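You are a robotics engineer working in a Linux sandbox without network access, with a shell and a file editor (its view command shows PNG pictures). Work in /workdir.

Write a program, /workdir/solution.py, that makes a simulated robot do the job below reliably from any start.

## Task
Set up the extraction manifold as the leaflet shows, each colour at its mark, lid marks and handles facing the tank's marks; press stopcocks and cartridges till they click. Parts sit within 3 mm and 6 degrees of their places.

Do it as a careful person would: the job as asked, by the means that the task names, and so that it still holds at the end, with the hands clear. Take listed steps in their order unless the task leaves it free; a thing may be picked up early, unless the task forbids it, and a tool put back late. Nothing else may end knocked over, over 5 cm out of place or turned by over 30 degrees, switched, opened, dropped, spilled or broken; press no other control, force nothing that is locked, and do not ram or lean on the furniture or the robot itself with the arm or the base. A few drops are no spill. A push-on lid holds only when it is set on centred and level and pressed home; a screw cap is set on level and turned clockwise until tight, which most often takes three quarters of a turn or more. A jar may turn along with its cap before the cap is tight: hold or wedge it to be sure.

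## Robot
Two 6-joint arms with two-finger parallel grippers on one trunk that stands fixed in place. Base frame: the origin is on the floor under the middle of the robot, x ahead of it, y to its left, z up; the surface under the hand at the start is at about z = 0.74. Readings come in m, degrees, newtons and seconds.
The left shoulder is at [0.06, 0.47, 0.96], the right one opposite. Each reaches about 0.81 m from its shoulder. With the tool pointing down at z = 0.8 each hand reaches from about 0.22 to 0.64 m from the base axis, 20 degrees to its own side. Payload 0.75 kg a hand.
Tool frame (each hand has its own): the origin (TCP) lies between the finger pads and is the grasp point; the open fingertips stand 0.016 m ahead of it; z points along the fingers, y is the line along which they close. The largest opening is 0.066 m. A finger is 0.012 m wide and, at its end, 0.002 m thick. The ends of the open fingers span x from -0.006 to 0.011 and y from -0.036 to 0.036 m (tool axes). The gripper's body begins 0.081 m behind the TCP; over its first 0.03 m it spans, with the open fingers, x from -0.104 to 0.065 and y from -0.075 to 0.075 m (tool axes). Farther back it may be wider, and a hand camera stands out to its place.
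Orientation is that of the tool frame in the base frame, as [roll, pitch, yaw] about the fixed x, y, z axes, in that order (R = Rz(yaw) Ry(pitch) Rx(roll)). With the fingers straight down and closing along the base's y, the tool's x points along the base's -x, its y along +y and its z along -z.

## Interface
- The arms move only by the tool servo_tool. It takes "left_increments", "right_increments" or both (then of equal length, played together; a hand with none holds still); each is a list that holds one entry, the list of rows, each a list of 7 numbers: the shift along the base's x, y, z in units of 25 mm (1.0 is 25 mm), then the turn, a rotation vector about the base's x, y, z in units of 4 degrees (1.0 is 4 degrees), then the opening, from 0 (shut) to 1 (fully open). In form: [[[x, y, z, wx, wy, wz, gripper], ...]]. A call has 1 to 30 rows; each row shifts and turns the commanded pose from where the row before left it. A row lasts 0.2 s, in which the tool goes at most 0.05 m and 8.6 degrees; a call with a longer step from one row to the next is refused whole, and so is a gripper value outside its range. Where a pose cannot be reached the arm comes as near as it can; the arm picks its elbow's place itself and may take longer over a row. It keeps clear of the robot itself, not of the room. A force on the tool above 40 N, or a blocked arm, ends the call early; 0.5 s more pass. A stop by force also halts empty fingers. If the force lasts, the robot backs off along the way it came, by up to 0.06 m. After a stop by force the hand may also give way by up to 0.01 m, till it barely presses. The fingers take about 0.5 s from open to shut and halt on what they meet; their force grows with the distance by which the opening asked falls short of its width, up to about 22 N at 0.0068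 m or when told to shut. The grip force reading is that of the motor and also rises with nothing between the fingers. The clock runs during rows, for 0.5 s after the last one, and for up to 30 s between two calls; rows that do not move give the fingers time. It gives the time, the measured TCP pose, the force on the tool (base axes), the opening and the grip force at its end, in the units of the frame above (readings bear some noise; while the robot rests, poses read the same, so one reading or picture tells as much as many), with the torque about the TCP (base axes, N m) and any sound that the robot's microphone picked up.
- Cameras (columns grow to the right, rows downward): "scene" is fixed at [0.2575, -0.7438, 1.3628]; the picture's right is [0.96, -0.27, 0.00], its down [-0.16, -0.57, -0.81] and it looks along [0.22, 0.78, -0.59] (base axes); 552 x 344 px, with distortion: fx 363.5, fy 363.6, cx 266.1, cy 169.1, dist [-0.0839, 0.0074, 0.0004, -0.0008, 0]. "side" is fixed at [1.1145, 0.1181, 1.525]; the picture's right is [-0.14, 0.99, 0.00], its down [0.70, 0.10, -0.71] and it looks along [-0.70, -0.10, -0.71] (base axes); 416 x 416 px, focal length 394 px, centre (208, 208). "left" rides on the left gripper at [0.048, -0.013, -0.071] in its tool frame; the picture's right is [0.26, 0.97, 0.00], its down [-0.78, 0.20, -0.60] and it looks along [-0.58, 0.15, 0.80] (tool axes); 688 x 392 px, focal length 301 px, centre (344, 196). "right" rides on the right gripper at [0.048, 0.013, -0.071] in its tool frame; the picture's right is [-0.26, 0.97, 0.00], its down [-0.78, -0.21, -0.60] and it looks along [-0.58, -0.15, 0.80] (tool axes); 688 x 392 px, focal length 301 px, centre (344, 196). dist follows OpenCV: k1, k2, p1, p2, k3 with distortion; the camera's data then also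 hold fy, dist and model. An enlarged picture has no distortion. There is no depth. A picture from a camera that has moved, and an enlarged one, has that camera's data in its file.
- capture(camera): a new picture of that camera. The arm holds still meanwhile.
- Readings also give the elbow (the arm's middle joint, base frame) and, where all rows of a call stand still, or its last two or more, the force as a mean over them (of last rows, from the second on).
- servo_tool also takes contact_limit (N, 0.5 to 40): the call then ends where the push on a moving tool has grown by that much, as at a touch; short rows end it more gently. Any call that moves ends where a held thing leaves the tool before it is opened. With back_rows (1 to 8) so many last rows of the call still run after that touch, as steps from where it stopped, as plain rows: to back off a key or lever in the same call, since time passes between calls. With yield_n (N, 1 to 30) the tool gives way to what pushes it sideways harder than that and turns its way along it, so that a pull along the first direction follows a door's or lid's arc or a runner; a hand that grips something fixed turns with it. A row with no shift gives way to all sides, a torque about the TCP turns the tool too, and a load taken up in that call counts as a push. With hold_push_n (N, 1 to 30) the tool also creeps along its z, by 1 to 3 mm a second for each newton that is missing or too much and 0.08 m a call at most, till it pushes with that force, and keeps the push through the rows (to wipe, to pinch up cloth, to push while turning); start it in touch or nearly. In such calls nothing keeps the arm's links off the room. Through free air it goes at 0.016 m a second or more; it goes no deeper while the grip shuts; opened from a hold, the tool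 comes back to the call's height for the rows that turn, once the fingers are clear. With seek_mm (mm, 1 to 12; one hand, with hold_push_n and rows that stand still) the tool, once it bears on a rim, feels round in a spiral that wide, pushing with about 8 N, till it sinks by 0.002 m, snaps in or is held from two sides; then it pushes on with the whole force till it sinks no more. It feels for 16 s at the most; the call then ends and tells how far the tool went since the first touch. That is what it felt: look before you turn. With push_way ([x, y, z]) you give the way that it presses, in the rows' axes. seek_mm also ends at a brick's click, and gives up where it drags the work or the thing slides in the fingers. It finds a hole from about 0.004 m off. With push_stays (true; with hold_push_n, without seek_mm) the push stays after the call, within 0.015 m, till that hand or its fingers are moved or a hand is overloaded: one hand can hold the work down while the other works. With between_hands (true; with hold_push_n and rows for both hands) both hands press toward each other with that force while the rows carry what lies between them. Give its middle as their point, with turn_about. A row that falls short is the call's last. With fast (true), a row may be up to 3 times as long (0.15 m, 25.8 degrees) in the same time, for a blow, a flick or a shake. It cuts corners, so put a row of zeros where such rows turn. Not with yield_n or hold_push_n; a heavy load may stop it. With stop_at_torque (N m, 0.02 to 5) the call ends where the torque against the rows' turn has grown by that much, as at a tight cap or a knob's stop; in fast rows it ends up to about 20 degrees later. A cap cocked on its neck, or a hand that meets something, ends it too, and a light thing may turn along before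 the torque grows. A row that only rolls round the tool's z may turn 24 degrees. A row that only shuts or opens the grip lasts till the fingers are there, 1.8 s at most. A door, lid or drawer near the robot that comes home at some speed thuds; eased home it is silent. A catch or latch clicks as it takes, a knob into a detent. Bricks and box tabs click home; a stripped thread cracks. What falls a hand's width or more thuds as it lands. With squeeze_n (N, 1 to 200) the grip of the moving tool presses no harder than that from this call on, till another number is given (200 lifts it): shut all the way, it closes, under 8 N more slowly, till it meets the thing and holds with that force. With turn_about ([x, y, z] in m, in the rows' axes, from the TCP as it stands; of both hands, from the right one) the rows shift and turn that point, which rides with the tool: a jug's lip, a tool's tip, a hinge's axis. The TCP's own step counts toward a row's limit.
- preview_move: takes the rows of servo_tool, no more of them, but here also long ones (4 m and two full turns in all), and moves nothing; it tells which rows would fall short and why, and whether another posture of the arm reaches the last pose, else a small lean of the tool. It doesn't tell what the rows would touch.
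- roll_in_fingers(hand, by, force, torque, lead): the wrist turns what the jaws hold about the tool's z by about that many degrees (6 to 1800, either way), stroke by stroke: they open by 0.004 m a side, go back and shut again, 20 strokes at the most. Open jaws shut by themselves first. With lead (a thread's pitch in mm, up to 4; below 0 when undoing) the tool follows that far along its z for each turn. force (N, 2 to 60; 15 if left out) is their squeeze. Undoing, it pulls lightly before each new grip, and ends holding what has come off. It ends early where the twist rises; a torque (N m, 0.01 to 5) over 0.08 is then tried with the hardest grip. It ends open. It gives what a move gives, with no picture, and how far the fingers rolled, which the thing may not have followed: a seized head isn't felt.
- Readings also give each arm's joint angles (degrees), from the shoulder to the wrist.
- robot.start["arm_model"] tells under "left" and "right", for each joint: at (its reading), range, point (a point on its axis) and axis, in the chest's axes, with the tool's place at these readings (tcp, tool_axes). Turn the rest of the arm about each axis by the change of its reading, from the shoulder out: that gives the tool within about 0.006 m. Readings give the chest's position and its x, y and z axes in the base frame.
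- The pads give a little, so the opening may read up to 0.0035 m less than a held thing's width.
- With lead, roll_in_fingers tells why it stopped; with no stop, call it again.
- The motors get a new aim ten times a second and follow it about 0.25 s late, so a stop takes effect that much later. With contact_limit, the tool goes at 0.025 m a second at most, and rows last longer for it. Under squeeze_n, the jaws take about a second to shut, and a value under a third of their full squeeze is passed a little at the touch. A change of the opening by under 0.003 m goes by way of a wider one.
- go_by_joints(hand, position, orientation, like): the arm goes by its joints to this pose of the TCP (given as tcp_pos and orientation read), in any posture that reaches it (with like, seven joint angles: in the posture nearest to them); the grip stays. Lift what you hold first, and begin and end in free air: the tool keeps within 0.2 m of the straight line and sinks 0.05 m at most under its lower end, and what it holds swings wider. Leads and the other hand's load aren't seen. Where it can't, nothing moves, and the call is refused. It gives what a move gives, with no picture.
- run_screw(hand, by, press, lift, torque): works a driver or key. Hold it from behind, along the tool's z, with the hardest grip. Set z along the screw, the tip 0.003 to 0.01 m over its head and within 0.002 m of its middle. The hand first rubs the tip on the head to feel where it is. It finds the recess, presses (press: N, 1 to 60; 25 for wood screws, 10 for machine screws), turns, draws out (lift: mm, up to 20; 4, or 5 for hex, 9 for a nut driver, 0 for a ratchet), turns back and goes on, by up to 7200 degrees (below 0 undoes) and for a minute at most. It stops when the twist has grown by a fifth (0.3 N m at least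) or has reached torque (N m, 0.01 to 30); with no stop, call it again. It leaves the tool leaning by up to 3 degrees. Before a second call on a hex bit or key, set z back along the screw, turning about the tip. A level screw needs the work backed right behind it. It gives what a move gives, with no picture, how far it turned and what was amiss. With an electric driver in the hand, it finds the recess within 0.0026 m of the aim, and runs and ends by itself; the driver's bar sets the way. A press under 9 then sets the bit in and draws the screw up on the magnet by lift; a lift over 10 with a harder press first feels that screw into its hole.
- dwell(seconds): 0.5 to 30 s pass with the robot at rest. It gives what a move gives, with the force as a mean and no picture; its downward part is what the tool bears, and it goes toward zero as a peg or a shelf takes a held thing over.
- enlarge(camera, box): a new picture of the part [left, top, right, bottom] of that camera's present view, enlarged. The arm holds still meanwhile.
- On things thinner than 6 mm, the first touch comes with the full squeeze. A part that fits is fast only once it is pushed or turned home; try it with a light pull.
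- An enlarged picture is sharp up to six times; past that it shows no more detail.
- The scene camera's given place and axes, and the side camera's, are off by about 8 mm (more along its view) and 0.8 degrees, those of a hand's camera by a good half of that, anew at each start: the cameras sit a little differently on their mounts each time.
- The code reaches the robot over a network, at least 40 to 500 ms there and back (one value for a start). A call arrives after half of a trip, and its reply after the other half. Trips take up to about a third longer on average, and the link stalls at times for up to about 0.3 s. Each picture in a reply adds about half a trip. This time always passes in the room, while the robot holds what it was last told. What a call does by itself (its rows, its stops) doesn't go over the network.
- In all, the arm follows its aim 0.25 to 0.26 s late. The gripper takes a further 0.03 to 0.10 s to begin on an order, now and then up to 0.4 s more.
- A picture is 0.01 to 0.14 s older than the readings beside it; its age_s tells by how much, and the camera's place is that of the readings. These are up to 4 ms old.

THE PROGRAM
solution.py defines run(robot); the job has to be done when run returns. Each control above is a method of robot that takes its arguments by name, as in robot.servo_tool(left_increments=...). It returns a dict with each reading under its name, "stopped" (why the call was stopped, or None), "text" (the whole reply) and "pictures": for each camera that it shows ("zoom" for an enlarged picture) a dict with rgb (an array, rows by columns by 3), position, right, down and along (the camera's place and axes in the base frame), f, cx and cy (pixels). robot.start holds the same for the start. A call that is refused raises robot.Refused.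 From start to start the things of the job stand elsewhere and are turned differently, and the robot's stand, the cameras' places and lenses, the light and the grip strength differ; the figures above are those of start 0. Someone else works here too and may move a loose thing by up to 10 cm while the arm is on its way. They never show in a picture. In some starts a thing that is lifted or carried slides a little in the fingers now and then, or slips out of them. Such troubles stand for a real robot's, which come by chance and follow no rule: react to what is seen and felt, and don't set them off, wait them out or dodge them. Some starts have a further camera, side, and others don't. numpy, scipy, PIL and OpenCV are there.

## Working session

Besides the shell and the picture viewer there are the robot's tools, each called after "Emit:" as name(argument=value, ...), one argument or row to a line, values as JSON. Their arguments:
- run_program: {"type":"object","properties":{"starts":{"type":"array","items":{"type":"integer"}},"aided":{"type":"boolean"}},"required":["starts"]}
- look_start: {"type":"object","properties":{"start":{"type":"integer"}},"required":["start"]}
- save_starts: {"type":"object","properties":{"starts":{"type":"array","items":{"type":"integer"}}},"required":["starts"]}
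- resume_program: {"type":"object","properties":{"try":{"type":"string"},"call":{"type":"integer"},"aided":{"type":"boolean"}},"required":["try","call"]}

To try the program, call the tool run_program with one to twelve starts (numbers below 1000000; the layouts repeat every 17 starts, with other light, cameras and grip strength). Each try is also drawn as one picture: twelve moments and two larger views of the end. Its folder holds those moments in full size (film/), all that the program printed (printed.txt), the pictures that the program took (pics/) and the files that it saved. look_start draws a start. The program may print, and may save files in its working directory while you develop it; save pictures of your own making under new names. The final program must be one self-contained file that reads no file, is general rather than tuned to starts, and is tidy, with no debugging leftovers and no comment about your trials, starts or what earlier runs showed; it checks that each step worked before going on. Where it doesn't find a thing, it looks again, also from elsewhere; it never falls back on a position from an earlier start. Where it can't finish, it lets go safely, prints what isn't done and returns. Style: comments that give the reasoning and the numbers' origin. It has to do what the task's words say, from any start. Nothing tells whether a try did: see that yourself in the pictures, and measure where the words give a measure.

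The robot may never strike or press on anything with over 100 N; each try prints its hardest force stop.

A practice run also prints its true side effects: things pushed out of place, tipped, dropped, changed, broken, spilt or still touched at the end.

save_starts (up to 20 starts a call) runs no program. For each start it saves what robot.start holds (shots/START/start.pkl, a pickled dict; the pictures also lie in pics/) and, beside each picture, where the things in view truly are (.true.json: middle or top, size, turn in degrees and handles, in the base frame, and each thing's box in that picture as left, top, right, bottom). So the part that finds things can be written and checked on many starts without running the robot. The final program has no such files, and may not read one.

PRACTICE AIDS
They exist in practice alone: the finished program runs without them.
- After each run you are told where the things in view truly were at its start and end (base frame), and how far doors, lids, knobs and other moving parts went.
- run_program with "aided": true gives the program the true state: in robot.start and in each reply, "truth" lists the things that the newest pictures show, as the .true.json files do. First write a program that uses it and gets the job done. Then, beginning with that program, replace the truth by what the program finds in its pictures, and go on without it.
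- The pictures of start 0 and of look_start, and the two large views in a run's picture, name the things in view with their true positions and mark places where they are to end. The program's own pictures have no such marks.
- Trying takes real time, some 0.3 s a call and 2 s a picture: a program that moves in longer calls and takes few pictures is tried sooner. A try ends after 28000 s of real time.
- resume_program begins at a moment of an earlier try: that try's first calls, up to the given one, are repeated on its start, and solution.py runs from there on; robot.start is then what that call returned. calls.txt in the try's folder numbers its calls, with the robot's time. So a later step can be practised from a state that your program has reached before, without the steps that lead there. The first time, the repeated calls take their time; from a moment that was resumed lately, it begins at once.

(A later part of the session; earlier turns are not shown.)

```bash
cd /workdir; cat src/g_cell.py src/h_find.py
```

```text
# ------------------------------------------------------------------------------------------
# The work cell: what is where, looking at it, and moving through it without touching anything.
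# ------------------------------------------------------------------------------------------

ROOMY = 20 * MM  # more room than this is not told apart
FOUND = 0.5      # the merit from which a fit is believed


class Thing:
    def __init__(self, name, shape, plate=None, flat=False):
        self.name, self.shape = name, shape
        self.plate = plate  # the level oblong by which a large thing is first spotted
        self.flat = flat    # known to stand flat on the bench
        self.pose = None
        self.lost = True    # not seen yet, or no longer seen at that pose
        self.seated = False

    @property
    def middle(self):
        return carry(self.pose, self.shape.middle)

    @property
    def corners(self):
        return carry(self.pose, self.shape.corners)

    @property
    def prior(self):
        """How well its pose, when no hand holds it, is known before a new look."""
        return belief(15, 2, 0.2, 6) if self.flat or (self.seated and self.plate) else belief(10, 3, 6, 8)

    def resting(self):
        """Its pose if it stood level, and how sure that is: others may stand on a board or half on it."""
        level = shift(*self.pose[:2, 3], BENCH + (0 if self.flat else 4 * MM)) @ turn(2, heading(self.pose[:3, 0]))
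        return level, belief(1e3, 0.3, 0.1, 1e3) if self.flat else belief(1e3, 6, 10, 1e3)


class Cell:
    def __init__(self, robot):
        self.arms = self.left, self.right = Arm(robot, "left"), Arm(robot, "right")
        self.tank = Tank()
        self.rack, self.lid = Rack(self.tank), Lid(self.tank)
        self.boards = [Thing(name, shape, shape.solids[0], flat=True) for name, shape in
                       (("tube board", tube_board_shape()), ("cartridge board", cartridge_board_shape()))]
        self.leaflet = Thing("leaflet", leaflet_shape(), LEAFLET_FOOT, flat=True)
        self.tubes = [Tube(colour, self.rack) for colour in COLOURS]
        self.stopcocks = [Stopcock(colour, self.lid) for colour in COLOURS]
        self.cartridges = [Cartridge(colour, self.lid) for colour in COLOURS]
        self.large = [self.tank, self.lid, self.rack] + self.boards + [self.leaflet]
        self.small = self.tubes + self.stopcocks + self.cartridges
        self.random = np.random.default_rng(0)

    def other(self, arm):
        return self.left if arm is self.right else self.right

    def holder(self, thing):
        return next((arm for arm in self.arms if arm.load is thing), None)

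    def known(self, but=()):
        return [thing for thing in self.large + self.small if thing.pose is not None and thing not in but]

    def manifold(self):
        return [self.tank] + [part for part in self.known() if part.seated]

    def place(self, thing, pose):
        """Note a new pose of the thing; what is assembled with it goes along."""
        if thing.pose is not None and thing in self.manifold():
            change = pose @ inverse(thing.pose)
            for other in self.manifold():
                other.pose = change @ other.pose
        thing.pose, thing.lost = pose, False
        arm = self.holder(thing)
        if arm:
            arm.in_hand = inverse(arm.hand) @ pose

    # ---- keeping clear ----

    def obstacles(self, but=(), arm=None):
        """(shape, pose) of all known things but some, and of an arm."""
        found = [(thing.shape, thing.pose) for thing in self.known(but)] + [(TRUNK, np.eye(4))]
        if arm:
            found += [(Hand.at(arm.gap).body, arm.hand), (FOREARM_SHAPE, arm.linkage.base @ links(arm.joints)[1])]
        return found

    @staticmethod
    def room(points, radii, obstacles, bench=True, most=ROOMY):
        """For each set of balls (sets by points by 3), the least distance to the obstacles and the bench."""
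        flat = points.reshape(-1, 3)
        far = most + np.max(radii)
        distances = np.minimum(flat[:, 2] - BENCH if bench else far, np.full(len(flat), far))
        x, y, z = np.ascontiguousarray(flat.T)
        low, high = np.array([x.min(), y.min(), z.min()]), np.array([x.max(), y.max(), z.max()])
        for shape, pose in obstacles:
            middle, half = carry(pose, shape.middle), np.abs(pose[:3, :3]) @ shape.half + far
            if (middle - half < high).all() and (middle + half > low).all():
                near = np.flatnonzero(np.abs(z - middle[2]) < half[2])
                near = near[(np.abs(x[near] - middle[0]) < half[0]) & (np.abs(y[near] - middle[1]) < half[1])]
                distances[near] = np.minimum(distances[near], shape.distances(carry(inverse(pose), flat[near]), far))
        return np.minimum((distances.reshape(points.shape[:-1]) - radii).min(-1), most)

    def room_along(self, arm, path):
        """The room that the arm and its load have at each of these joint angles."""
        obstacles = self.obstacles([arm.load], self.other(arm))
        hand, hands = Hand.at(max(arm.gap, arm.opening)), arm.linkage.hand(path)
        points, radii = hand.points[::2], hand.radii[::2]
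        if arm.load:
            skin = carry(arm.in_hand, arm.load.shape.skin)
            points, radii = np.r_[points, skin], np.r_[radii, np.zeros(len(skin))]
        forearm = carry(arm.linkage.base @ links(path)[1], np.outer(np.linspace(0, FOREARM, 12), UP))
        return np.minimum(self.room(carry(hands, points), radii, obstacles), self.room(forearm, 40 * MM, obstacles))

    def go(self, arm, goal):
        """Move to the joint angles: directly, by a raised way, or by a detour."""
        start = arm.joints
        ends = self.room_along(arm, np.array([start, goal]))

        def passable(corners):
            path = np.vstack([arm.joint_line(a, b, 0.5) for a, b in zip(corners, corners[1:])])
            rows = np.arange(len(path))
            # Where an end is tight, the room may grow gradually from there.
            needed = np.minimum(np.minimum(ends[0] + 2 * MM * rows, ends[1] + 2 * MM * rows[::-1]), ROOMY) - 4 * MM
            return all((self.room_along(arm, path[k::3]) > needed[k::3]).all() for k in range(min(3, len(path))))

        def ways():
            yield []
            raised = np.array([0, -1, 0, 0, 0.6, 0]) * DEG
            for a, b in sorted(itertools.product((0, 7, 15, 28), repeat=2), key=sum)[1:]:
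                yield [start + a * raised] * (a > 0) + [goal + b * raised] * (b > 0)
            for k in range(80):
                spread = np.array([8, 10, 15, 15, 15, 15]) * DEG * (1 + k / 40)
                yield [end + 18 * raised + self.random.normal(0, spread) for end in (start, goal)]

        for vias in ways():
            corners = [start] + [np.clip(via, *JOINT_RANGE * 0.96) for via in vias] + [goal]
            if passable(corners):
                arm.follow(np.vstack([arm.joint_line(a, b) for a, b in zip(corners, corners[1:])]))
                return
        raise Trouble(f"no free way for the {arm.side} arm")

    def park(self, arm):
        """Out to the arm's own side, high, fingers down, unless it is about there."""
        if arm.hand[1, 3] * arm.mirror > -0.3 or arm.hand[2, 3] < 1.04:
            self.go(arm, np.array([20 * arm.mirror, -25, 105, 0, 90, -20 * arm.mirror]) * DEG)

    # ---- looking ----

    def view(self, arm, points=None, margin=0.0):
        """A picture enlarged to the points with a margin (m) round them, or else the whole picture."""
        box = None
        if points is not None:
            whole = View(arm.wide, arm.linkage.camera(arm.joints))
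            pixels, depth = whole.project(points)
            border = (margin * whole.focal / depth)[:, None]
            low, high = np.clip([(pixels - border).min(0), (pixels + border).max(0)], 0, whole.size)
            size = whole.size * np.clip(((high - low) / whole.size).max(), 1 / 6, 1)  # sharp up to six times
            if size[0] < 0.9 * whole.size[0]:
                corner = np.clip((low + high - size) / 2, 0, whole.size - size - 0.01)
                box = np.r_[corner, corner + size]
        return self.view_of(arm, arm.picture(box))

    def view_of(self, arm, picture):
        view = View(picture, arm.linkage.camera(arm.joints), arm.gains)
        other = self.other(arm)
        view.arm, view.joints = arm, arm.joints
        view.hands = view.screens = [(Hand.at(arm.gap).screen, arm.hand), (Hand.at(other.gap).body, other.hand)]
        return view

    def screen(self, view, thing=None):
        """Let all else that may stand before the thing hide it in the view."""
        view.screens = view.hands + [(t.shape, t.pose) for t in self.known([thing]) if not t.lost]
        return view

    def fit(self, view, thing, reach, prior=None):
        """Fit the thing in the view, within reach of where it is thought to be."""
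        self.screen(view, thing)
        prior = thing.prior if prior is None else prior
        guess = slide(view, thing.shape, thing.pose, reach, max(1 * MM, reach / 20), level=False)[0]
        guesses = [guess] + [thing.pose] * bool(apart(guess, thing.pose)[0] > 2 * MM)
        fit = max((refine(view, thing.shape, guess, prior, 3 * MM, thing.pose) for guess in guesses),
                  key=lambda f: f.merit)
        return refine(view, thing.shape, fit.pose, prior, 1.5 * MM, thing.pose)


# ------------------------------------------------------------------------------------------
# Finding things anywhere on the bench.
# ------------------------------------------------------------------------------------------

# From where the right hand looks round, and the left one mirrored: the fingertips' place, then
# the heading, lean and roll of the tool. They are high enough to clear all that stands on the
# bench, show it from all sides, and turn the wrist many ways, which the calibration needs.
STATIONS = [((0.22, -0.33, 1.17), 10, -8, 0), ((0.45, -0.47, 1.12), 90, -8, 0), ((0.50, -0.33, 1.06), 140, -5, 0),
            ((0.47, -0.17, 1.07), 90, 12, 0), ((0.25, -0.10, 1.12), 10, 0, 0), ((0.40, -0.25, 1.05), 15, 30, 0),
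            ((0.42, -0.02, 1.06), 50, 50, 130), ((0.47, -0.22, 1.06), -85, -10, 0)]
WORKPLACE = np.array([[0.18, -0.62], [0.80, 0.62]])  # the part of the bench within the arms' reach
MAT_COLOUR = np.array([0.78, 1, 0.90])               # of the bench's mat, where white comes out white
SPOTTED = 0.6                                        # the merit from which a fit is believed without a lead


def in_workplace(points):
    return ((points[..., :2] > WORKPLACE[0]) & (points[..., :2] < WORKPLACE[1])).all(-1)


def white_balance(pictures):
    """Gains that give the mat, which fills much of the pictures, its true colour."""
    rgb = np.concatenate([picture["rgb"][::4, ::4].reshape(-1, 3) for picture in pictures]).astype(float)
    rgb = rgb[(rgb[:, 1] > 70) & (rgb[:, 1] < 240)]
    tints, mat = rgb / rgb[:, 1:2], MAT_COLOUR
    for width in (0.14, 0.1, 0.06):
        alike = tints[np.abs(tints - mat).max(1) < width]
        mat = np.median(alike, 0) if len(alike) > 500 else mat
    return MAT_COLOUR / mat


def plate_guesses(view, plate, count):
    """Level poses of a thing at which the four sides of its plate lie best on edges, each with its score."""
    mesh, size = 6 * MM, 224  # of a map of the bench at the plate's height
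    middle, sides = plate.corners.mean(0), np.ptp(plate.corners, axis=0)[:2] / mesh
    line = (np.arange(size) - size // 2) * mesh
    centre = np.r_[WORKPLACE.mean(0), BENCH + 4 * MM]
    pixels, _ = view.project(centre + np.stack(np.broadcast_arrays(line, line[:, None], plate.corners[:, 2].max()), -1))
    rgb, shown = pick_pixels(view.blurred(1.5), pixels), cv2.erode(np.float32(view.within(pixels)), None)
    slopes = 2 * np.dstack(np.gradient(rgb @ EDGE_MIX[plate.paint])[::-1])
    slopes *= (shown / (cv2.blur(rgb.mean(2), (3, 3)) + 12) / FULL_EDGE[plate.paint])[..., None]
    guesses = []
    for angle in range(0, 180, 4):
        frame, score = shift(*centre) @ turn(2, angle * DEG), np.zeros((size, size), np.float32)
        warp = cv2.getRotationMatrix2D((size // 2, size // 2), angle, 1)
        for k, (across, along) in enumerate((sides, sides[::-1])):
            rise = cv2.warpAffine(cv2.transform(slopes, frame[None, :2, k]), warp, (size, size), flags=cv2.INTER_NEAREST)
            edges = sum(np.roll(cv2.dilate(np.clip(sign * rise, 0, 1), None), round(sign * across / 2), 1 - k)
                        for sign in (1, -1))
            score += cv2.boxFilter(edges, -1, (int(along), 3) if k else (3, int(along)), normalize=False)
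        _, best, _, (column, row) = cv2.minMaxLoc(score)
        guesses.append((best / 6 / sides.sum(), frame @ shift(line[column], line[row])))
    kept = []
    for score, pose in sorted(guesses, key=lambda guess: -guess[0]):
        if len(kept) < count and not any(np.less(apart(pose, other), (0.02, 14 * DEG)).all() for _, other in kept):
            kept.append((score, pose))
    return [(score, pose @ turn(2, half) @ shift(*-middle[:2])) for score, pose in kept for half in (0, np.pi)]


class Finder:
    def __init__(self, cell):
        self.cell = cell

    @staticmethod
    def stations(arm):
        m = arm.mirror
        return [posture(inverse(arm.linkage.shoulder) @ shift(x, m * y, z) @ turn(2, m * way * DEG)
                        @ turn(1, (180 - lean) * DEG) @ turn(2, m * roll * DEG) @ inverse(FINGERTIPS))
                for (x, y, z), way, lean, roll in STATIONS]

    def find_fingers(self, arm):
        """See where the fingertips are in the hand's camera, which sits a little differently each time."""
        arm.grip(30 * MM)
        fingers, prior = Shape(finger_solids(arm.gap, 1)), belief(5, 8, 0.3, 0.3)
        view = self.cell.view(arm, carry(arm.hand, fingers.corners[fingers.corners[:, 2] == 0]), 9 * MM)
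        view.pose, view.screens = arm.linkage.lens, []
        pose = slide(view, fingers, np.eye(4), 12 * MM, 0.5 * MM, level=False)[0]
        fit = refine(view, fingers, refine(view, fingers, pose, prior, 2 * MM).pose, prior, 1 * MM, np.eye(4))
        if fit.merit > FOUND:
            arm.linkage.lens = inverse(fit.pose) @ view.pose
        arm.opening = WIDE_OPEN
        return fit.merit > FOUND

    def look_round(self, arm):
        """Visit all stations; gives the joint angles and the picture at each."""
        shots, fingers_found = [], False
        for joints in self.stations(arm):
            self.cell.go(arm, joints)
            picture = arm.picture()
            shots.append((arm, arm.joints, picture))
            fingers_found = fingers_found or self.find_fingers(arm)
        self.cell.park(arm)
        arm.gains = white_balance([picture for _, _, picture in shots])
        return shots

    def survey(self):
        """Find the large things, calibrate the arms on them, and then find the small ones."""
        cell = self.cell
        for arm in cell.arms:
            arm.glide(shift(z=max(1.06 - arm.hand[2, 3], 0.01)) @ arm.hand, 25 * MM)
            cell.park(arm)
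        self.calibrate_on([shot for arm in cell.arms for shot in self.look_round(arm)])
        self.search(cell.large + cell.small)

    def calibrate_on(self, shots):
        cell = self.cell
        landmarks = [thing for thing in cell.large if thing is not cell.leaflet]
        # At first the cameras point some degrees off, and the pictures disagree by up to 50 mm.
        for slack, prior in ((50, belief(15, 15, 3, 3)), (15, belief(8, 6, 2, 2)), (3, belief(4, 4, 1, 1))):
            views = []
            for arm, joints, picture in shots:
                with arm.supposing(joints):
                    views.append(cell.view_of(arm, picture))
            for thing in landmarks:
                if thing.lost:
                    self.spot_large(views, thing, belief(15, 15, 4, 6))
            sightings = []
            for thing, view in itertools.product(cell.known(), views):
                fit = cell.fit(view, thing, slack * MM, prior)
                if fit.merit > FOUND and fit.count > 50:
                    sightings.append(Sighting(view.arm.linkage, view.joints, view.pose, thing, fit))
            calibrate([arm.linkage for arm in cell.arms], sightings)
            for thing in landmarks:
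                thing.lost = not any(sighting.thing is thing for sighting in sightings)
        self.spot_large(views, cell.leaflet, cell.leaflet.prior)

    def spot_large(self, views, thing, prior):
        guesses = [(score, pose, view) for view in views for score, pose in plate_guesses(view, thing.plate, 4)]
        best = Fit(None)
        for rank, (_, pose, view) in enumerate(sorted(guesses, key=lambda guess: -guess[0])[:32]):
            if best.count and rank >= 8:
                break
            self.cell.screen(view, thing)
            pose = refine(view, thing.shape, pose, belief(15, 10, 6, 6), 10 * MM).pose
            level = shift(*pose[:2, 3], BENCH) @ turn(2, heading(pose[:3, 0]))
            fit = refine(view, thing.shape, pose, prior, 4 * MM, level if thing.flat else pose)
            if fit.merit > SPOTTED and fit.evidence > max(best.evidence, 8):
                best = fit
        if best.count:
            self.cell.place(thing, best.pose)

    def specks(self, view):
        """The small bright or coloured patches in the view that no known thing explains: paint and place."""
        whiteness = view.blurred(0.8).min(2)
        ground = cv2.morphologyEx(whiteness, cv2.MORPH_OPEN, np.ones((25, 25), np.uint8))
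        masks = {colour: view.colours()[..., colour] > 0.5 for colour in COLOURS}
        masks[WHITE] = whiteness > 1.15 * ground + 15
        found = [(min(area, 300) * (1 if paint == WHITE else 5), paint, point) for paint, mask in masks.items()
                 for _, area, point in self.unexplained(view, mask, paint, 80 if paint == WHITE else 15)]
        return [speck[1:] for speck in sorted(found, key=lambda speck: -speck[0])]

    def unexplained(self, view, mask, paint, least):
        """Pixel, area (mm2) and the point behind it, for each patch of the mask where that paint isn't expected."""
        self.cell.screen(view)
        eye, leaflet = view.pose[:3, 3], self.cell.leaflet
        margin = 4 * MM * np.array(list(itertools.product((0, -1, 1), repeat=2))) @ view.pose[:3, :2].T
        for pixel, count in zip(*view.patches(mask)):
            point = view.at_height(pixel, BENCH)
            area = count * (view.project(point)[1] / view.focal / MM) ** 2
            if least < area < 3000 and in_workplace(point):
                hits, paints = view.cast(point + margin)
                point = eye + (point - eye) * min(hits[0], 1)
                # The labels' letters, the gauge's brass and the leaflet's drawings have these colours too.
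                motley = (WHITE in paints and area < 50) or PLAIN in paints[hits < 1] or (
                    not leaflet.lost and Cell.room(point[None], 0, [(leaflet.shape, leaflet.pose)], False) < 1 * MM)
                if hits[0] > 0.4 and paint not in paints and not motley:
                    yield pixel, area, point

    def spot_small(self, view):
        """Try all lost parts, in all the ways they may lie, on each patch of their colour."""
        cell = self.cell
        for colour in COLOURS:
            for pixel, _, behind in self.unexplained(view, view.colours()[..., colour] > 0.5, colour, 4):
                grounds = [BENCH + 4 * MM] + [behind[2]] * bool(behind[2] > BENCH + 40 * MM)
                fits = [(self.try_rests(view, part, pixel, ground), part) for part in cell.small for ground in grounds
                        if part.lost and part.colour == colour and view.within(pixel, 40)]
                fit, part = max(fits, key=lambda pair: pair[0].evidence, default=(Fit(None), None))
                if fit.merit > SPOTTED:
                    cell.place(part, self.grounded(view, part, fit.pose))
                    cell.screen(view)

    @staticmethod
    def try_rests(view, part, pixel, ground):
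        tries = []
        for rest in part.rests:
            tint = carry(rest, part.tint)
            pose = shift(*view.at_height(pixel, ground + tint[2]) - tint) @ rest
            tries.append(slide(view, part.shape, pose, 9 * MM, 1.3 * MM))
        fits = [refine(view, part.shape, pose, belief(10, 5, 12, 15), 4 * MM)
                for pose, _ in sorted(tries, key=lambda pair: -pair[1])[:8]]
        best = max(fits, key=lambda fit: fit.evidence)
        return refine(view, part.shape, best.pose, belief(10, 5, 12, 15), 2 * MM)

    def grounded(self, view, part, pose):
        """One picture tells depth poorly: move the part along the line of sight onto what is under it."""
        corners, eye = carry(pose, part.shape.corners), view.pose[:3, 3]
        lowest = corners[corners[:, 2].argmin()]
        ground = BENCH
        for thing in self.cell.known(self.cell.small + [self.cell.leaflet]):
            top = carry(thing.pose, thing.plate.corners)[:, 2].max()
            if (np.abs(carry(inverse(thing.pose), lowest))[:2] < thing.plate.corners.max(0)[:2]).all():
                ground = max(ground, top if top < lowest[2] + 15 * MM else 0)
        if abs(ground - lowest[2]) > 15 * MM:
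            return pose
        return shift(*(eye - lowest) * (ground - lowest[2]) / (eye[2] - lowest[2])) @ pose

    def scan(self, arm):
        """From where the arm stands, see whether the large things are still in place, and look for lost things."""
        cell = self.cell
        view = cell.view(arm)
        for thing in cell.large:
            if thing.seated or cell.holder(thing):
                continue
            if not thing.lost and thing is not cell.leaflet:
                fit = cell.fit(view, thing, 8 * MM)
                thing.lost = fit.count > 70 and fit.merit < 0.25
            if thing.lost:
                self.spot_large([view], thing, thing.prior)
        enlarged = []
        for paint, point in self.specks(view) if any(part.lost for part in cell.small) else ():
            sought = any(part.lost and paint in part.shape.paints for part in cell.small)
            near = enlarged + [part.middle for part in cell.small if not part.lost and paint in part.shape.paints]
            if sought and len(enlarged) < 8 and all(np.linalg.norm(point - other) > 20 * MM for other in near):
                enlarged.append(point)
                self.spot_small(cell.view(arm, point[None], 60 * MM))

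    def search(self, things):
        """Look from where they stand and then from all stations, with the free hands, till the things are found."""
        cell = self.cell
        free = [arm for arm in cell.arms if not arm.load]
        for station, arm in itertools.product([None] + list(range(len(STATIONS))), free):
            if not any(thing.lost for thing in things):
                break
            if station is not None:
                cell.park(cell.other(arm))
                arm.opening = WIDE_OPEN
                cell.go(arm, self.stations(arm)[station])
            self.scan(arm)
```

```bash
cd /workdir; cat src/i_plan.py src/j_parts.py
```

```text
# ------------------------------------------------------------------------------------------
# Choosing grasps. A part must be taken as it lies and set down upright, far from the shoulders,
# so one grasp seldom serves for both. Then it goes from hand to hand, once or twice.
# ------------------------------------------------------------------------------------------

APPROACH = 45 * MM  # the straight last stretch toward a grasp
EASY_ROOM = 5 * MM  # about twice what the hand misses its aim by
HANDOVER_COST, STOPOVER_COST = 1.5, 2.5
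AROUND = 24         # grasps round an axis, 15 degrees apart


def strain(value, easy, impossible):
    """A cost: none while the value is easy, up to 1 at the impossible, and infinite beyond."""
    share = np.nan_to_num((easy - value) / (easy - impossible), nan=2)
    return np.where(share > 1, np.inf, np.maximum(share, 0) ** 2)


def reach(arm, hands):
    """Cost of passing through a few hand poses, given along the stack's last axis."""
    q = np.nan_to_num(arm.linkage.posture(hands), nan=np.pi)
    margin = np.minimum(q - JOINT_RANGE[0], JOINT_RANGE[1] - q).min(-1)
    # A nearly straight elbow or wrist needs large joint moves for small corrections.
    cost = (strain(margin / DEG, 19, 4) + strain(q[..., 2] / DEG, 50, 26)
            + 0.08 * (q[..., 3] ** 2 + 0.5 * q[..., 5] ** 2))
    return cost.max(-1) + strain(np.ptp(q, axis=-2).max(-1) / DEG, 30, 70)


class Grasps:
    """Hand poses in a part's frame, each with the width gripped and a cost."""

    def __init__(self, poses, widths, costs):
        self.poses = poses.reshape(-1, 4, 4)
        self.widths, self.costs = [np.broadcast_to(v, poses.shape[:-2]).ravel() for v in (widths, costs)]

    def __add__(self, other):
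        return Grasps(*[np.concatenate(pair) for pair in zip(vars(self).values(), vars(other).values())])

    def __getitem__(self, index):
        return Grasps(self.poses[index], self.widths[index], self.costs[index])

    def plus(self, costs):
        return Grasps(self.poses, self.widths, self.costs + costs)

    def cheapest(self, count):
        order = np.argsort(self.costs, kind="stable")[:count]
        return self[order[np.isfinite(self.costs[order])]]


def round_grasps(x, height, width, leans, cost=0.0, deep=4, around=np.arange(AROUND) * 360 / AROUND):
    """Grasps across an upright cylinder (mm). Lean 0 comes from above, 90 from the side; the hand's
    camera may be on either side, and the fingertips reach deep beyond the axis."""
    lean, flip, side = np.meshgrid(leans, [0, 180], around, indexing="ij")
    poses = (shift(x * MM, 0, height * MM) @ turn(2, side * DEG) @ turn(1, (180 - lean) * DEG)
             @ turn(2, flip * DEG) @ shift(z=deep * MM))
    return Grasps(poses, width * MM, cost(lean, flip) if callable(cost) else cost)


class Relay:
    """The ways to pass a part from grasps of one arm to grasps of the other. costs begins as a
    hopeful guess from reach alone; check() works one pair out in full."""
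    TURNS = Rotation.random(500, random_state=0).as_matrix()

    def __init__(self, cell, part, giver, given, taken):
        self.cell, self.part, self.arms, self.sets = cell, part, (giver, cell.other(giver)), (given, taken)
        self.sites = shift(np.resize([0.36, 0.44], len(self.TURNS)), 0, 1.0 + part.shape.radius / 2)
        self.sites[:, :3, :3] = self.TURNS
        self.sites = self.sites @ shift(*-part.shape.middle)
        self.reaches = [reach(arm, (self.sites @ grasps.poses[:, None])[:, :, None]).astype(np.float32)
                        for arm, grasps in zip(self.arms, self.sets)]
        facing = angle_between(given.poses[:, None, :3, 2], taken.poses[:, :3, 2]) / DEG
        along = np.abs(given.poses[:, None, :3, 3] - taken.poses[:, :3, 3]).max(-1)
        self.fixed = given.costs[:, None] + taken.costs + strain(facing, 110, 55) + strain(along, 12 * MM, 6 * MM)
        self.costs = self.fixed + [(row + self.reaches[1]).min(1) for row in self.reaches[0]]
        self.checked = {}

    def check(self, i, j):
        pair = self.sets[0][i], self.sets[1][j]
        between = inverse(pair[0].poses[0]) @ pair[1].poses[0]
        spare, backs = 2 * self.part.spare, shift(z=np.array([0, -0.2, -0.5]) * APPROACH)
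        room = ROOMY
        for holder, mover, pose in ((pair[0], pair[1], between), (pair[1], pair[0], inverse(between))):
            still = [(Hand.at(holder.widths[0]).body, np.eye(4))]
            for gap, poses in ((mover.widths[0], pose[None]), (mover.widths[0] + spare, pose @ backs)):
                hand = Hand.at(gap)
                if room > 0:
                    room = min(room, self.cell.room(carry(poses, hand.points), hand.radii, still, bench=False).min())
        cost, site = self.fixed[i, j] + 2 * strain(room, EASY_ROOM, 1 * MM), None
        if np.isfinite(cost):
            sites = self.sites[np.argsort(self.reaches[0][i] + self.reaches[1][j])[:6]]
            extra = np.zeros(len(sites))
            for arm, grasp in zip(self.arms, pair):
                hands, hand = (sites @ grasp.poses[0])[:, None] @ shift(z=[-APPROACH, 0]), Hand.at(WIDE_OPEN / 2)
                room = self.cell.room(carry(hands, hand.points[::5]), hand.radii[::5], self.cell.obstacles([self.part]))
                extra += reach(arm, hands) + strain(room.min(1), ROOMY, ROOMY / 2)
            cost, site = cost + extra.min(), sites[extra.argmin()]
        self.costs[i, j], self.checked[i, j] = cost, site


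class Plan:
    """How a part gets to its seat: the first grasp and, unless that will do, the site to which the
    part is taken, for the other hand's grasp or else to be laid down there."""

    def __init__(self, cost=np.inf, arm=None, grasp=None, next_grasp=None, site=None):
        self.cost, self.arm, self.grasp, self.next_grasp, self.site = cost, arm, grasp, next_grasp, site

    def __lt__(self, other):
        return self.cost < other.cost


class Planner:
    def __init__(self, cell):
        self.cell = cell
        self.finishes = {}

    def crowding(self, part, hands, widths, costs):
        """The costs with what it adds that the opened hand comes near other things at these poses."""
        obstacles, room = self.cell.obstacles([part]), np.where(np.isfinite(costs), ROOMY, 0)
        for width in np.unique(widths):
            hand = Hand.at(part.opening(width))
            # A thin sample of the hand's points comes first, as it rules out most poses.
            for k, stride in [(0, 15), (0, 1)] + [(k, 3) for k in range(1, hands.shape[1])]:
                left = np.flatnonzero((widths == width) & (room > 0))
                for some in np.array_split(left, len(left) // (60 * stride) + 1) if len(left) else ():
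                    points = carry(hands[some, k], hand.points[::stride])
                    room[some] = np.minimum(room[some], Cell.room(points, hand.radii[::stride], obstacles, most=EASY_ROOM))
        return costs + 2 * strain(room, EASY_ROOM, 0.5 * MM)

    def picking(self, arm, part, grasps, pose):
        """Cost of taking the part with each grasp from this pose, or of laying it there."""
        at = pose @ grasps.poses
        way = at[:, None] @ shift(z=np.array([0, -0.4, -1]) * APPROACH)
        costs = reach(arm, np.concatenate([way, (shift(z=part.lift) @ at)[:, None]], 1))
        return self.crowding(part, way, grasps.widths, costs + np.where(np.isfinite(grasps.costs), 0, np.inf))

    def placing(self, arm, part, at, widths):
        """Cost of seating the part with the hand ending at each of these poses in the frame of its base."""
        way = part.base.pose @ shift(z=np.array([0, 0.15, 0.4, 1]) * part.hover) @ at[:, None]
        return self.crowding(part, way[:, :3], np.broadcast_to(widths, len(at)), reach(arm, way))

    def finishing(self, arm, part):
        """Cost of seating the part with each of its grasps, in the best of its seats."""
        base, costs = self.finishes.get((arm, part), (None, None))
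        if base is None or np.abs(base - part.base.pose).max() > 0.012:
            grasps = part.grasps
            costs, seating = np.full(len(grasps.costs), np.inf), part.seating(grasps.poses)
            stride = AROUND if part.round else 1
            for seat, penalty in zip(part.seats[::stride], part.seat_costs[::stride]):
                tried = np.flatnonzero(np.isfinite(seating + grasps.costs) & (costs > penalty))
                if len(tried):
                    found = self.placing(arm, part, seat @ grasps.poses[tried], grasps.widths[tried])
                    costs[tried] = np.minimum(costs[tried], found + penalty)
                if part.round:
                    costs = np.repeat(costs.reshape(-1, AROUND).min(1), AROUND)
            self.finishes[arm, part] = base, costs = part.base.pose, costs + seating
        return costs

    def seat_for(self, arm, part):
        """The best seat for the part as the arm holds it, and its cost."""
        grasp = inverse(arm.in_hand)
        costs = self.placing(arm, part, part.seats @ grasp, arm.gap) + part.seat_costs + part.seating(grasp)
        return part.seats[costs.argmin()], costs.min()

    def relayed(self, part, arm, sets):
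        """The best plan through these sets of grasps, held by the arm and the other one in turn."""
        if not all(len(grasps.costs) for grasps in sets):
            return Plan()
        relays = [Relay(self.cell, part, giver, given, taken)
                  for giver, given, taken in zip((arm, self.cell.other(arm)), sets, sets[1:])]
        best = Plan()
        for count in range(2500):
            totals = relays[0].costs.min(0) + (relays[1].costs.min(1) if len(relays) > 1 else 0)
            j = totals.argmin()
            if totals[j] + HANDOVER_COST * len(relays) >= best.cost or (count > 300 and best.arm):
                break
            pairs = [(relays[0].costs[:, j].argmin(), j)] + [(j, relay.costs[j].argmin()) for relay in relays[1:]]
            for relay, pair in zip(relays, pairs):
                if pair not in relay.checked:
                    relay.check(*pair)
            cost = sum(relay.costs[pair] for relay, pair in zip(relays, pairs)) + HANDOVER_COST * len(relays)
            if cost < best.cost:
                best = Plan(cost - 1e-6, arm, sets[0][pairs[0][0]], sets[1][j], relays[0].checked[pairs[0]])
        return best

    def plan(self, part):
        cell, grasps, holder = self.cell, part.grasps, self.cell.holder(part)
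        ends = {arm: grasps.plus(self.finishing(arm, part)) for arm in cell.arms}
        if holder:
            starts = self.holds(part)
            # A little keener on the grasp in hand than on a fresh one, so that it isn't passed to and fro.
            plans = [Plan(self.seat_for(holder, part)[1] - 1, holder, starts[holder])]
        else:
            pickings = {arm: self.picking(arm, part, grasps, part.pose) for arm in cell.arms}
            if part.round:  # all grasps round its axis lead on alike, so only the best of each ring counts
                for rings in (costs.reshape(-1, AROUND) for costs in pickings.values()):
                    rings[rings > rings.min(1, keepdims=True)] = np.inf
            starts = {arm: grasps.plus(costs).cheapest(120) for arm, costs in pickings.items()}
            direct = {arm: ends[arm].plus(costs).cheapest(1) for arm, costs in pickings.items()}
            plans = [Plan()] + [Plan(best.costs[0], arm, best) for arm, best in direct.items() if len(best.costs)]
        for handovers, (arm, start) in itertools.product((1, 2), starts.items()):
            last = ends[cell.other(arm) if handovers == 1 else arm].cheapest(250)
            least = np.min(start.costs, initial=np.inf) + np.min(last.costs, initial=np.inf) + HANDOVER_COST * handovers
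            if part.light and least + 0.7 * handovers < min(plans).cost:
                plans.append(self.relayed(part, arm, [start] + [self.middles(part)] * (handovers - 1) + [last]))
        finish = min(end.costs.min() for end in ends.values())
        if min(plans).cost > finish + STOPOVER_COST + 2 * HANDOVER_COST * part.light:
            plans.append(self.stopover(part, {arm: grasps.plus(finish + 1.5 * HANDOVER_COST) for arm in cell.arms}
                                       if part.light else ends))
        return min(plans)

    def middles(self, part):
        return part.grasps.plus(self.cell.random.uniform(0, 0.5, len(part.grasps.costs))).cheapest(150)

    def pinches(self, arm, part, count=40000):
        """Rough grasps from any side, in which a small part may turn: good only for moving it aside."""
        random = self.cell.random
        hands = (turn(2, random.uniform(0, 360, count) * DEG) @ turn(0, random.normal(0, 16, count) * DEG)
                 @ turn(1, random.uniform(105, 255, count) * DEG))
        heights = part.shape.middle[2] * random.uniform(0.45, 1.7, count)
        hands[:, :3, 3] = carry(part.pose, np.outer(heights, UP)) + 3 * MM * hands[:, :3, 2]
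        hands = hands[np.isfinite(reach(arm, hands[:, None]))][:4000]
        skin = carry(inverse(hands) @ part.pose, part.shape.skin)
        half = np.max(np.abs(skin[..., 1]) * (np.abs(skin[..., 0]) < 6 * MM) * (skin[..., 2] < 0), 1)
        widths = np.floor(half / (2 * MM)) * 4 * MM
        return Grasps(inverse(part.pose) @ hands, widths, 0.5 + 2 * strain(widths, 12 * MM, 57 * MM))

    def holds(self, part):
        """For each arm, the best ways to hold the part as it is now, whatever is to follow."""
        holder = self.cell.holder(part)
        if holder:
            return {holder: Grasps(inverse(holder.in_hand), holder.gap, 0.0)}
        sets = {arm: part.grasps + self.pinches(arm, part) if part.light else part.grasps for arm in self.cell.arms}
        return {arm: grasps.plus(self.picking(arm, part, grasps, part.pose)).cheapest(40) for arm, grasps in sets.items()}

    def free_places(self, part):
        """Poses of the part just over the bench, clear of all else and among the things, so not near its edge."""
        cell, holder = self.cell, self.cell.holder(part)
        around = np.concatenate([thing.corners for thing in cell.known() if thing.flat])
        low, high = around.min(0), around.max(0)
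        attitudes = [part.pose if part.light else np.eye(4)]
        attitudes += [turn(1, np.pi) @ holder.in_hand] if holder and part.light else []
        for k in range(8000):
            pose = turn(2, cell.random.uniform(0, 2 * np.pi)) @ attitudes[k % len(attitudes)]
            pose[:3, 3] = cell.random.uniform(low, high)
            pose[2, 3] += BENCH + 1.5 * MM - carry(pose, part.shape.corners)[:, 2].min()
            skin = carry(pose, part.shape.skin[::3])
            if ((skin > low) & (skin < high))[:, :2].all() and cell.room(skin, 0, cell.obstacles([part]), False) > 12 * MM:
                yield pose

    def stopover(self, part, onward=None):
        """The best plan to lay the part down elsewhere, from where it is to go on with one of the onward grasps."""
        holds, plans = {arm: grasps for arm, grasps in self.holds(part).items() if len(grasps.costs)}, [Plan()]
        for site in itertools.islice(self.free_places(part), 150 * len(holds)):
            options = [(arm, grasps.plus(self.picking(arm, part, grasps, site))) for arm, grasps in holds.items()]
            plan = min(Plan(grasps.costs.min(), arm, grasps.cheapest(1), site=site) for arm, grasps in options)
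            plan.cost += STOPOVER_COST
            if plan < min(plans):
                if onward:
                    plan.cost += min((grasps.costs + self.picking(arm, part, grasps, site)).min()
                                     for arm, grasps in onward.items())
                plans.append(plan)
            if len(plans) > 25 and min(plans) < Plan():
                break
        return min(plans)

    def vantage(self, arm, part, count=2000):
        """Joint angles from which the arm's camera shows the part on its base, crosswise to the other camera."""
        cell, other = self.cell, self.cell.other(arm)
        target = part.middle + (part.pose[:3, 3] - part.middle) / 2
        around, roll = cell.random.uniform(0, 2 * np.pi, (2, count))
        slant, far = cell.random.uniform(25, 75, count) * DEG, cell.random.uniform(0.17, 0.3, count) + part.shape.radius
        # The target is put 18 degrees up in the picture, above the fingers.
        cameras = (shift(*target) @ turn(2, around) @ turn(1, np.pi - slant) @ turn(2, roll) @ shift(z=-far)
                   @ turn(0, -18 * DEG))
        hands = cameras @ inverse(arm.linkage.lens)
        joints = arm.linkage.posture(hands)
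        parallel = unit(target - cameras[:, :3, 3]) @ unit(target - other.linkage.camera(other.joints)[:3, 3])
        costs = reach(arm, hands[:, None]) + 2 * parallel ** 2 + 0.3 * np.nan_to_num(np.abs(joints - arm.joints)).max(1)
        choices = []
        for k in np.argsort(costs)[:min(300, np.isfinite(costs).sum())]:
            if len(choices) < 50 and cell.room_along(arm, joints[k][None])[0] >= ROOMY:
                with arm.supposing(joints[k]):
                    view = cell.view_of(arm, arm.wide)
                shown = [Outline(cell.screen(view, t), t.shape, t.pose).points for t in (part, part.base)]
                counts = [np.sum(np.linalg.norm(points - target, axis=1) < part.shape.radius + 0.04) for points in shown]
                choices.append((costs[k] - 2.5 * np.log(np.add(counts, 3)).sum(), k))
        return [joints[k] for _, k in sorted(choices)]


# ------------------------------------------------------------------------------------------
# The parts: where each belongs, how it may lie about, and how it may be held.
# ------------------------------------------------------------------------------------------

class Part(Thing):
    """A thing to be set into its base. Heights are counted up from its seat there, in mm as given."""
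    light = False   # may go from hand to hand
    round = False   # any turn about its axis will do
    plugs = False   # is pressed till it clicks
    spare = 5 * MM  # how far the open fingers stand off it
    lift = 40 * MM  # raises it clear of where it was
    spins = (0,)    # the turns (degrees) in which it sits right
    drops = (0,)    # heights from which it may be let slide down, where the fingers cannot follow

    def __init__(self, name, shape, grasps, base=None, seat=(0, 0), catches=(0,), hover=45, **more):
        """catches: the heights at which some edge of it must pass a rim; hover: where it is clear of all."""
        super().__init__(name, shape, **more)
        self.base, self.catches, self.hover = base, np.array(catches) * MM, hover * MM
        spins = np.arange(AROUND) * 360 / AROUND if self.round else self.spins
        drop, spin = [v.ravel() for v in np.meshgrid(self.drops, spins, indexing="ij")]
        self.seat = shift(seat[0] * MM, 0, seat[1] * MM)
        self.seats = shift(z=drop * MM) @ self.seat @ turn(2, spin * DEG)
        self.seat_costs = (drop / 14) ** 2
        self.foot = shape.corners[shape.corners[:, 2] < 1 * MM]
        room = np.zeros(len(grasps.costs))
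        for width in np.unique(grasps.widths):
            some = grasps.widths == width
            points = carry(grasps.poses[some], Hand.at(width + 3 * MM).points[::2])
            room[some] = Cell.room(points, 0, [(shape, np.eye(4))], bench=False, most=1 * MM)
        self.grasps = grasps.plus(np.where(room < 0.5 * MM, np.inf, 0))  # only the pads may touch it

    def opening(self, width):
        return min(width + 2 * self.spare, WIDE_OPEN)

    def seating(self, grasps):
        """What it costs to seat it with these grasps, apart from reach and room."""
        return strain(angle_between(grasps[..., :3, 2], -UP) / DEG, 0, 110)


class Tank(Part):
    lift = 0.0

    def __init__(self):
        shape, grasps = tank_shape(), round_grasps(0, TANK_RIM - 12, 60, range(0, 70, 10), around=(0, 180))
        super().__init__("tank", shape, grasps, plate=shape.solids[0], flat=True)


class Rack(Part):
    spare, lift, spins, drops = 2.5 * MM, 100 * MM, (0, 180), (0, 6, 12, 18, 25)

    def __init__(self, tank):
        # By one post, closing along the rack: held across, it would swing down between the pads.
        grasps = [round_grasps(x, POST_TOP - 8, 12, range(0, 70, 10), abs(skew) / 60, around=(90 + skew, 270 + skew))
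                  for x in span(2 * POST_X) for skew in range(-20, 30, 10)]
        shape, rim = rack_shape(), TANK_RIM - TANK_FLOOR
        super().__init__("rack", shape, sum(grasps[1:], grasps[0]), tank, (0, TANK_FLOOR), (rim, rim - 15, rim - 47),
                         rim + 25, plate=shape.solids[2])


class Lid(Part):
    lift = 70 * MM

    def __init__(self, tank):
        shape, grasps = lid_shape(), round_grasps(0, LID_TOP - 3, 60, range(0, 70, 10), around=(0, 180))
        for x in (-20, 20):
            grasps += round_grasps(x, PORT_TOP - 3, 11.5, range(0, 70, 10), 1.0, deep=1)
        super().__init__("lid", shape, grasps, tank, (0, TANK_RIM - LID_UNDERSIDE), (19,), plate=shape.solids[0])


class SmallPart(Part):
    light = True
    lying = ()  # the tilts and rolls (degrees) in which it comes to rest, and in how many headings to try each

    def __init__(self, kind, colour, shape, grasps, base, height, catches, hover=45):
        super().__init__(f"{COLOURS[colour]} {kind}", shape, grasps, base, (SEATS[colour], height), catches, hover)
        self.colour = colour
        self.tint = [solid for solid in shape.solids if solid.paint == colour][-1].corners.mean(0)
        rests = [turn(2, 2 * np.pi * k / count) @ turn(0, tilt * DEG) @ turn(2, roll * DEG)
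                 for tilt, roll, count in self.lying for k in range(count)]
        self.rests = [shift(z=-carry(rest, shape.corners)[:, 2].min()) @ rest for rest in rests]


class Tube(SmallPart):
    round, spare, lift, drops = True, 3.5 * MM, 90 * MM, (0, 6, 12, 18, 25, 32)
    lying = (0, 0, 1), (90, 0, 18)

    def __init__(self, colour, rack):
        grasps = round_grasps(0, 75, 16, range(0, 100, 10)) + round_grasps(0, 50, 16, range(45, 130, 15))
        super().__init__("tube", colour, tube_shape(colour), grasps, rack, RACK_FLOOR,
                         (RACK_DECK - RACK_FLOOR, 18 - RACK_FLOOR), hover=115)


class Stopcock(SmallPart):
    plugs = True
    lying = (124, 0, 18), (41, 0, 18), (90, 90, 18), (90, -90, 18), (90, 180, 12), (180, 0, 12), (0, 0, 12)

    def __init__(self, colour, lid):
        grasps = round_grasps(0, 26, 12, range(0, 130, 15)) + round_grasps(0, 11, 13, range(60, 190, 15))
        super().__init__("stopcock", colour, stopcock_shape(colour), grasps, lid, PORT_TOP - PLUG, (PLUG,))


class Cartridge(SmallPart):
    round = plugs = True
    lying = (88, 0, 48), (0, 0, 1), (180, 0, 1)

    def __init__(self, colour, lid):
        grasps = round_grasps(0, 22, 16, range(45, 140, 15)) + round_grasps(0, 52, 16, range(45, 140, 15), 0.5)
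        super().__init__("cartridge", colour, cartridge_shape(colour), grasps, lid,
                         PORT_TOP + STOPCOCK_TOP - 2 * PLUG, (PLUG,))
```

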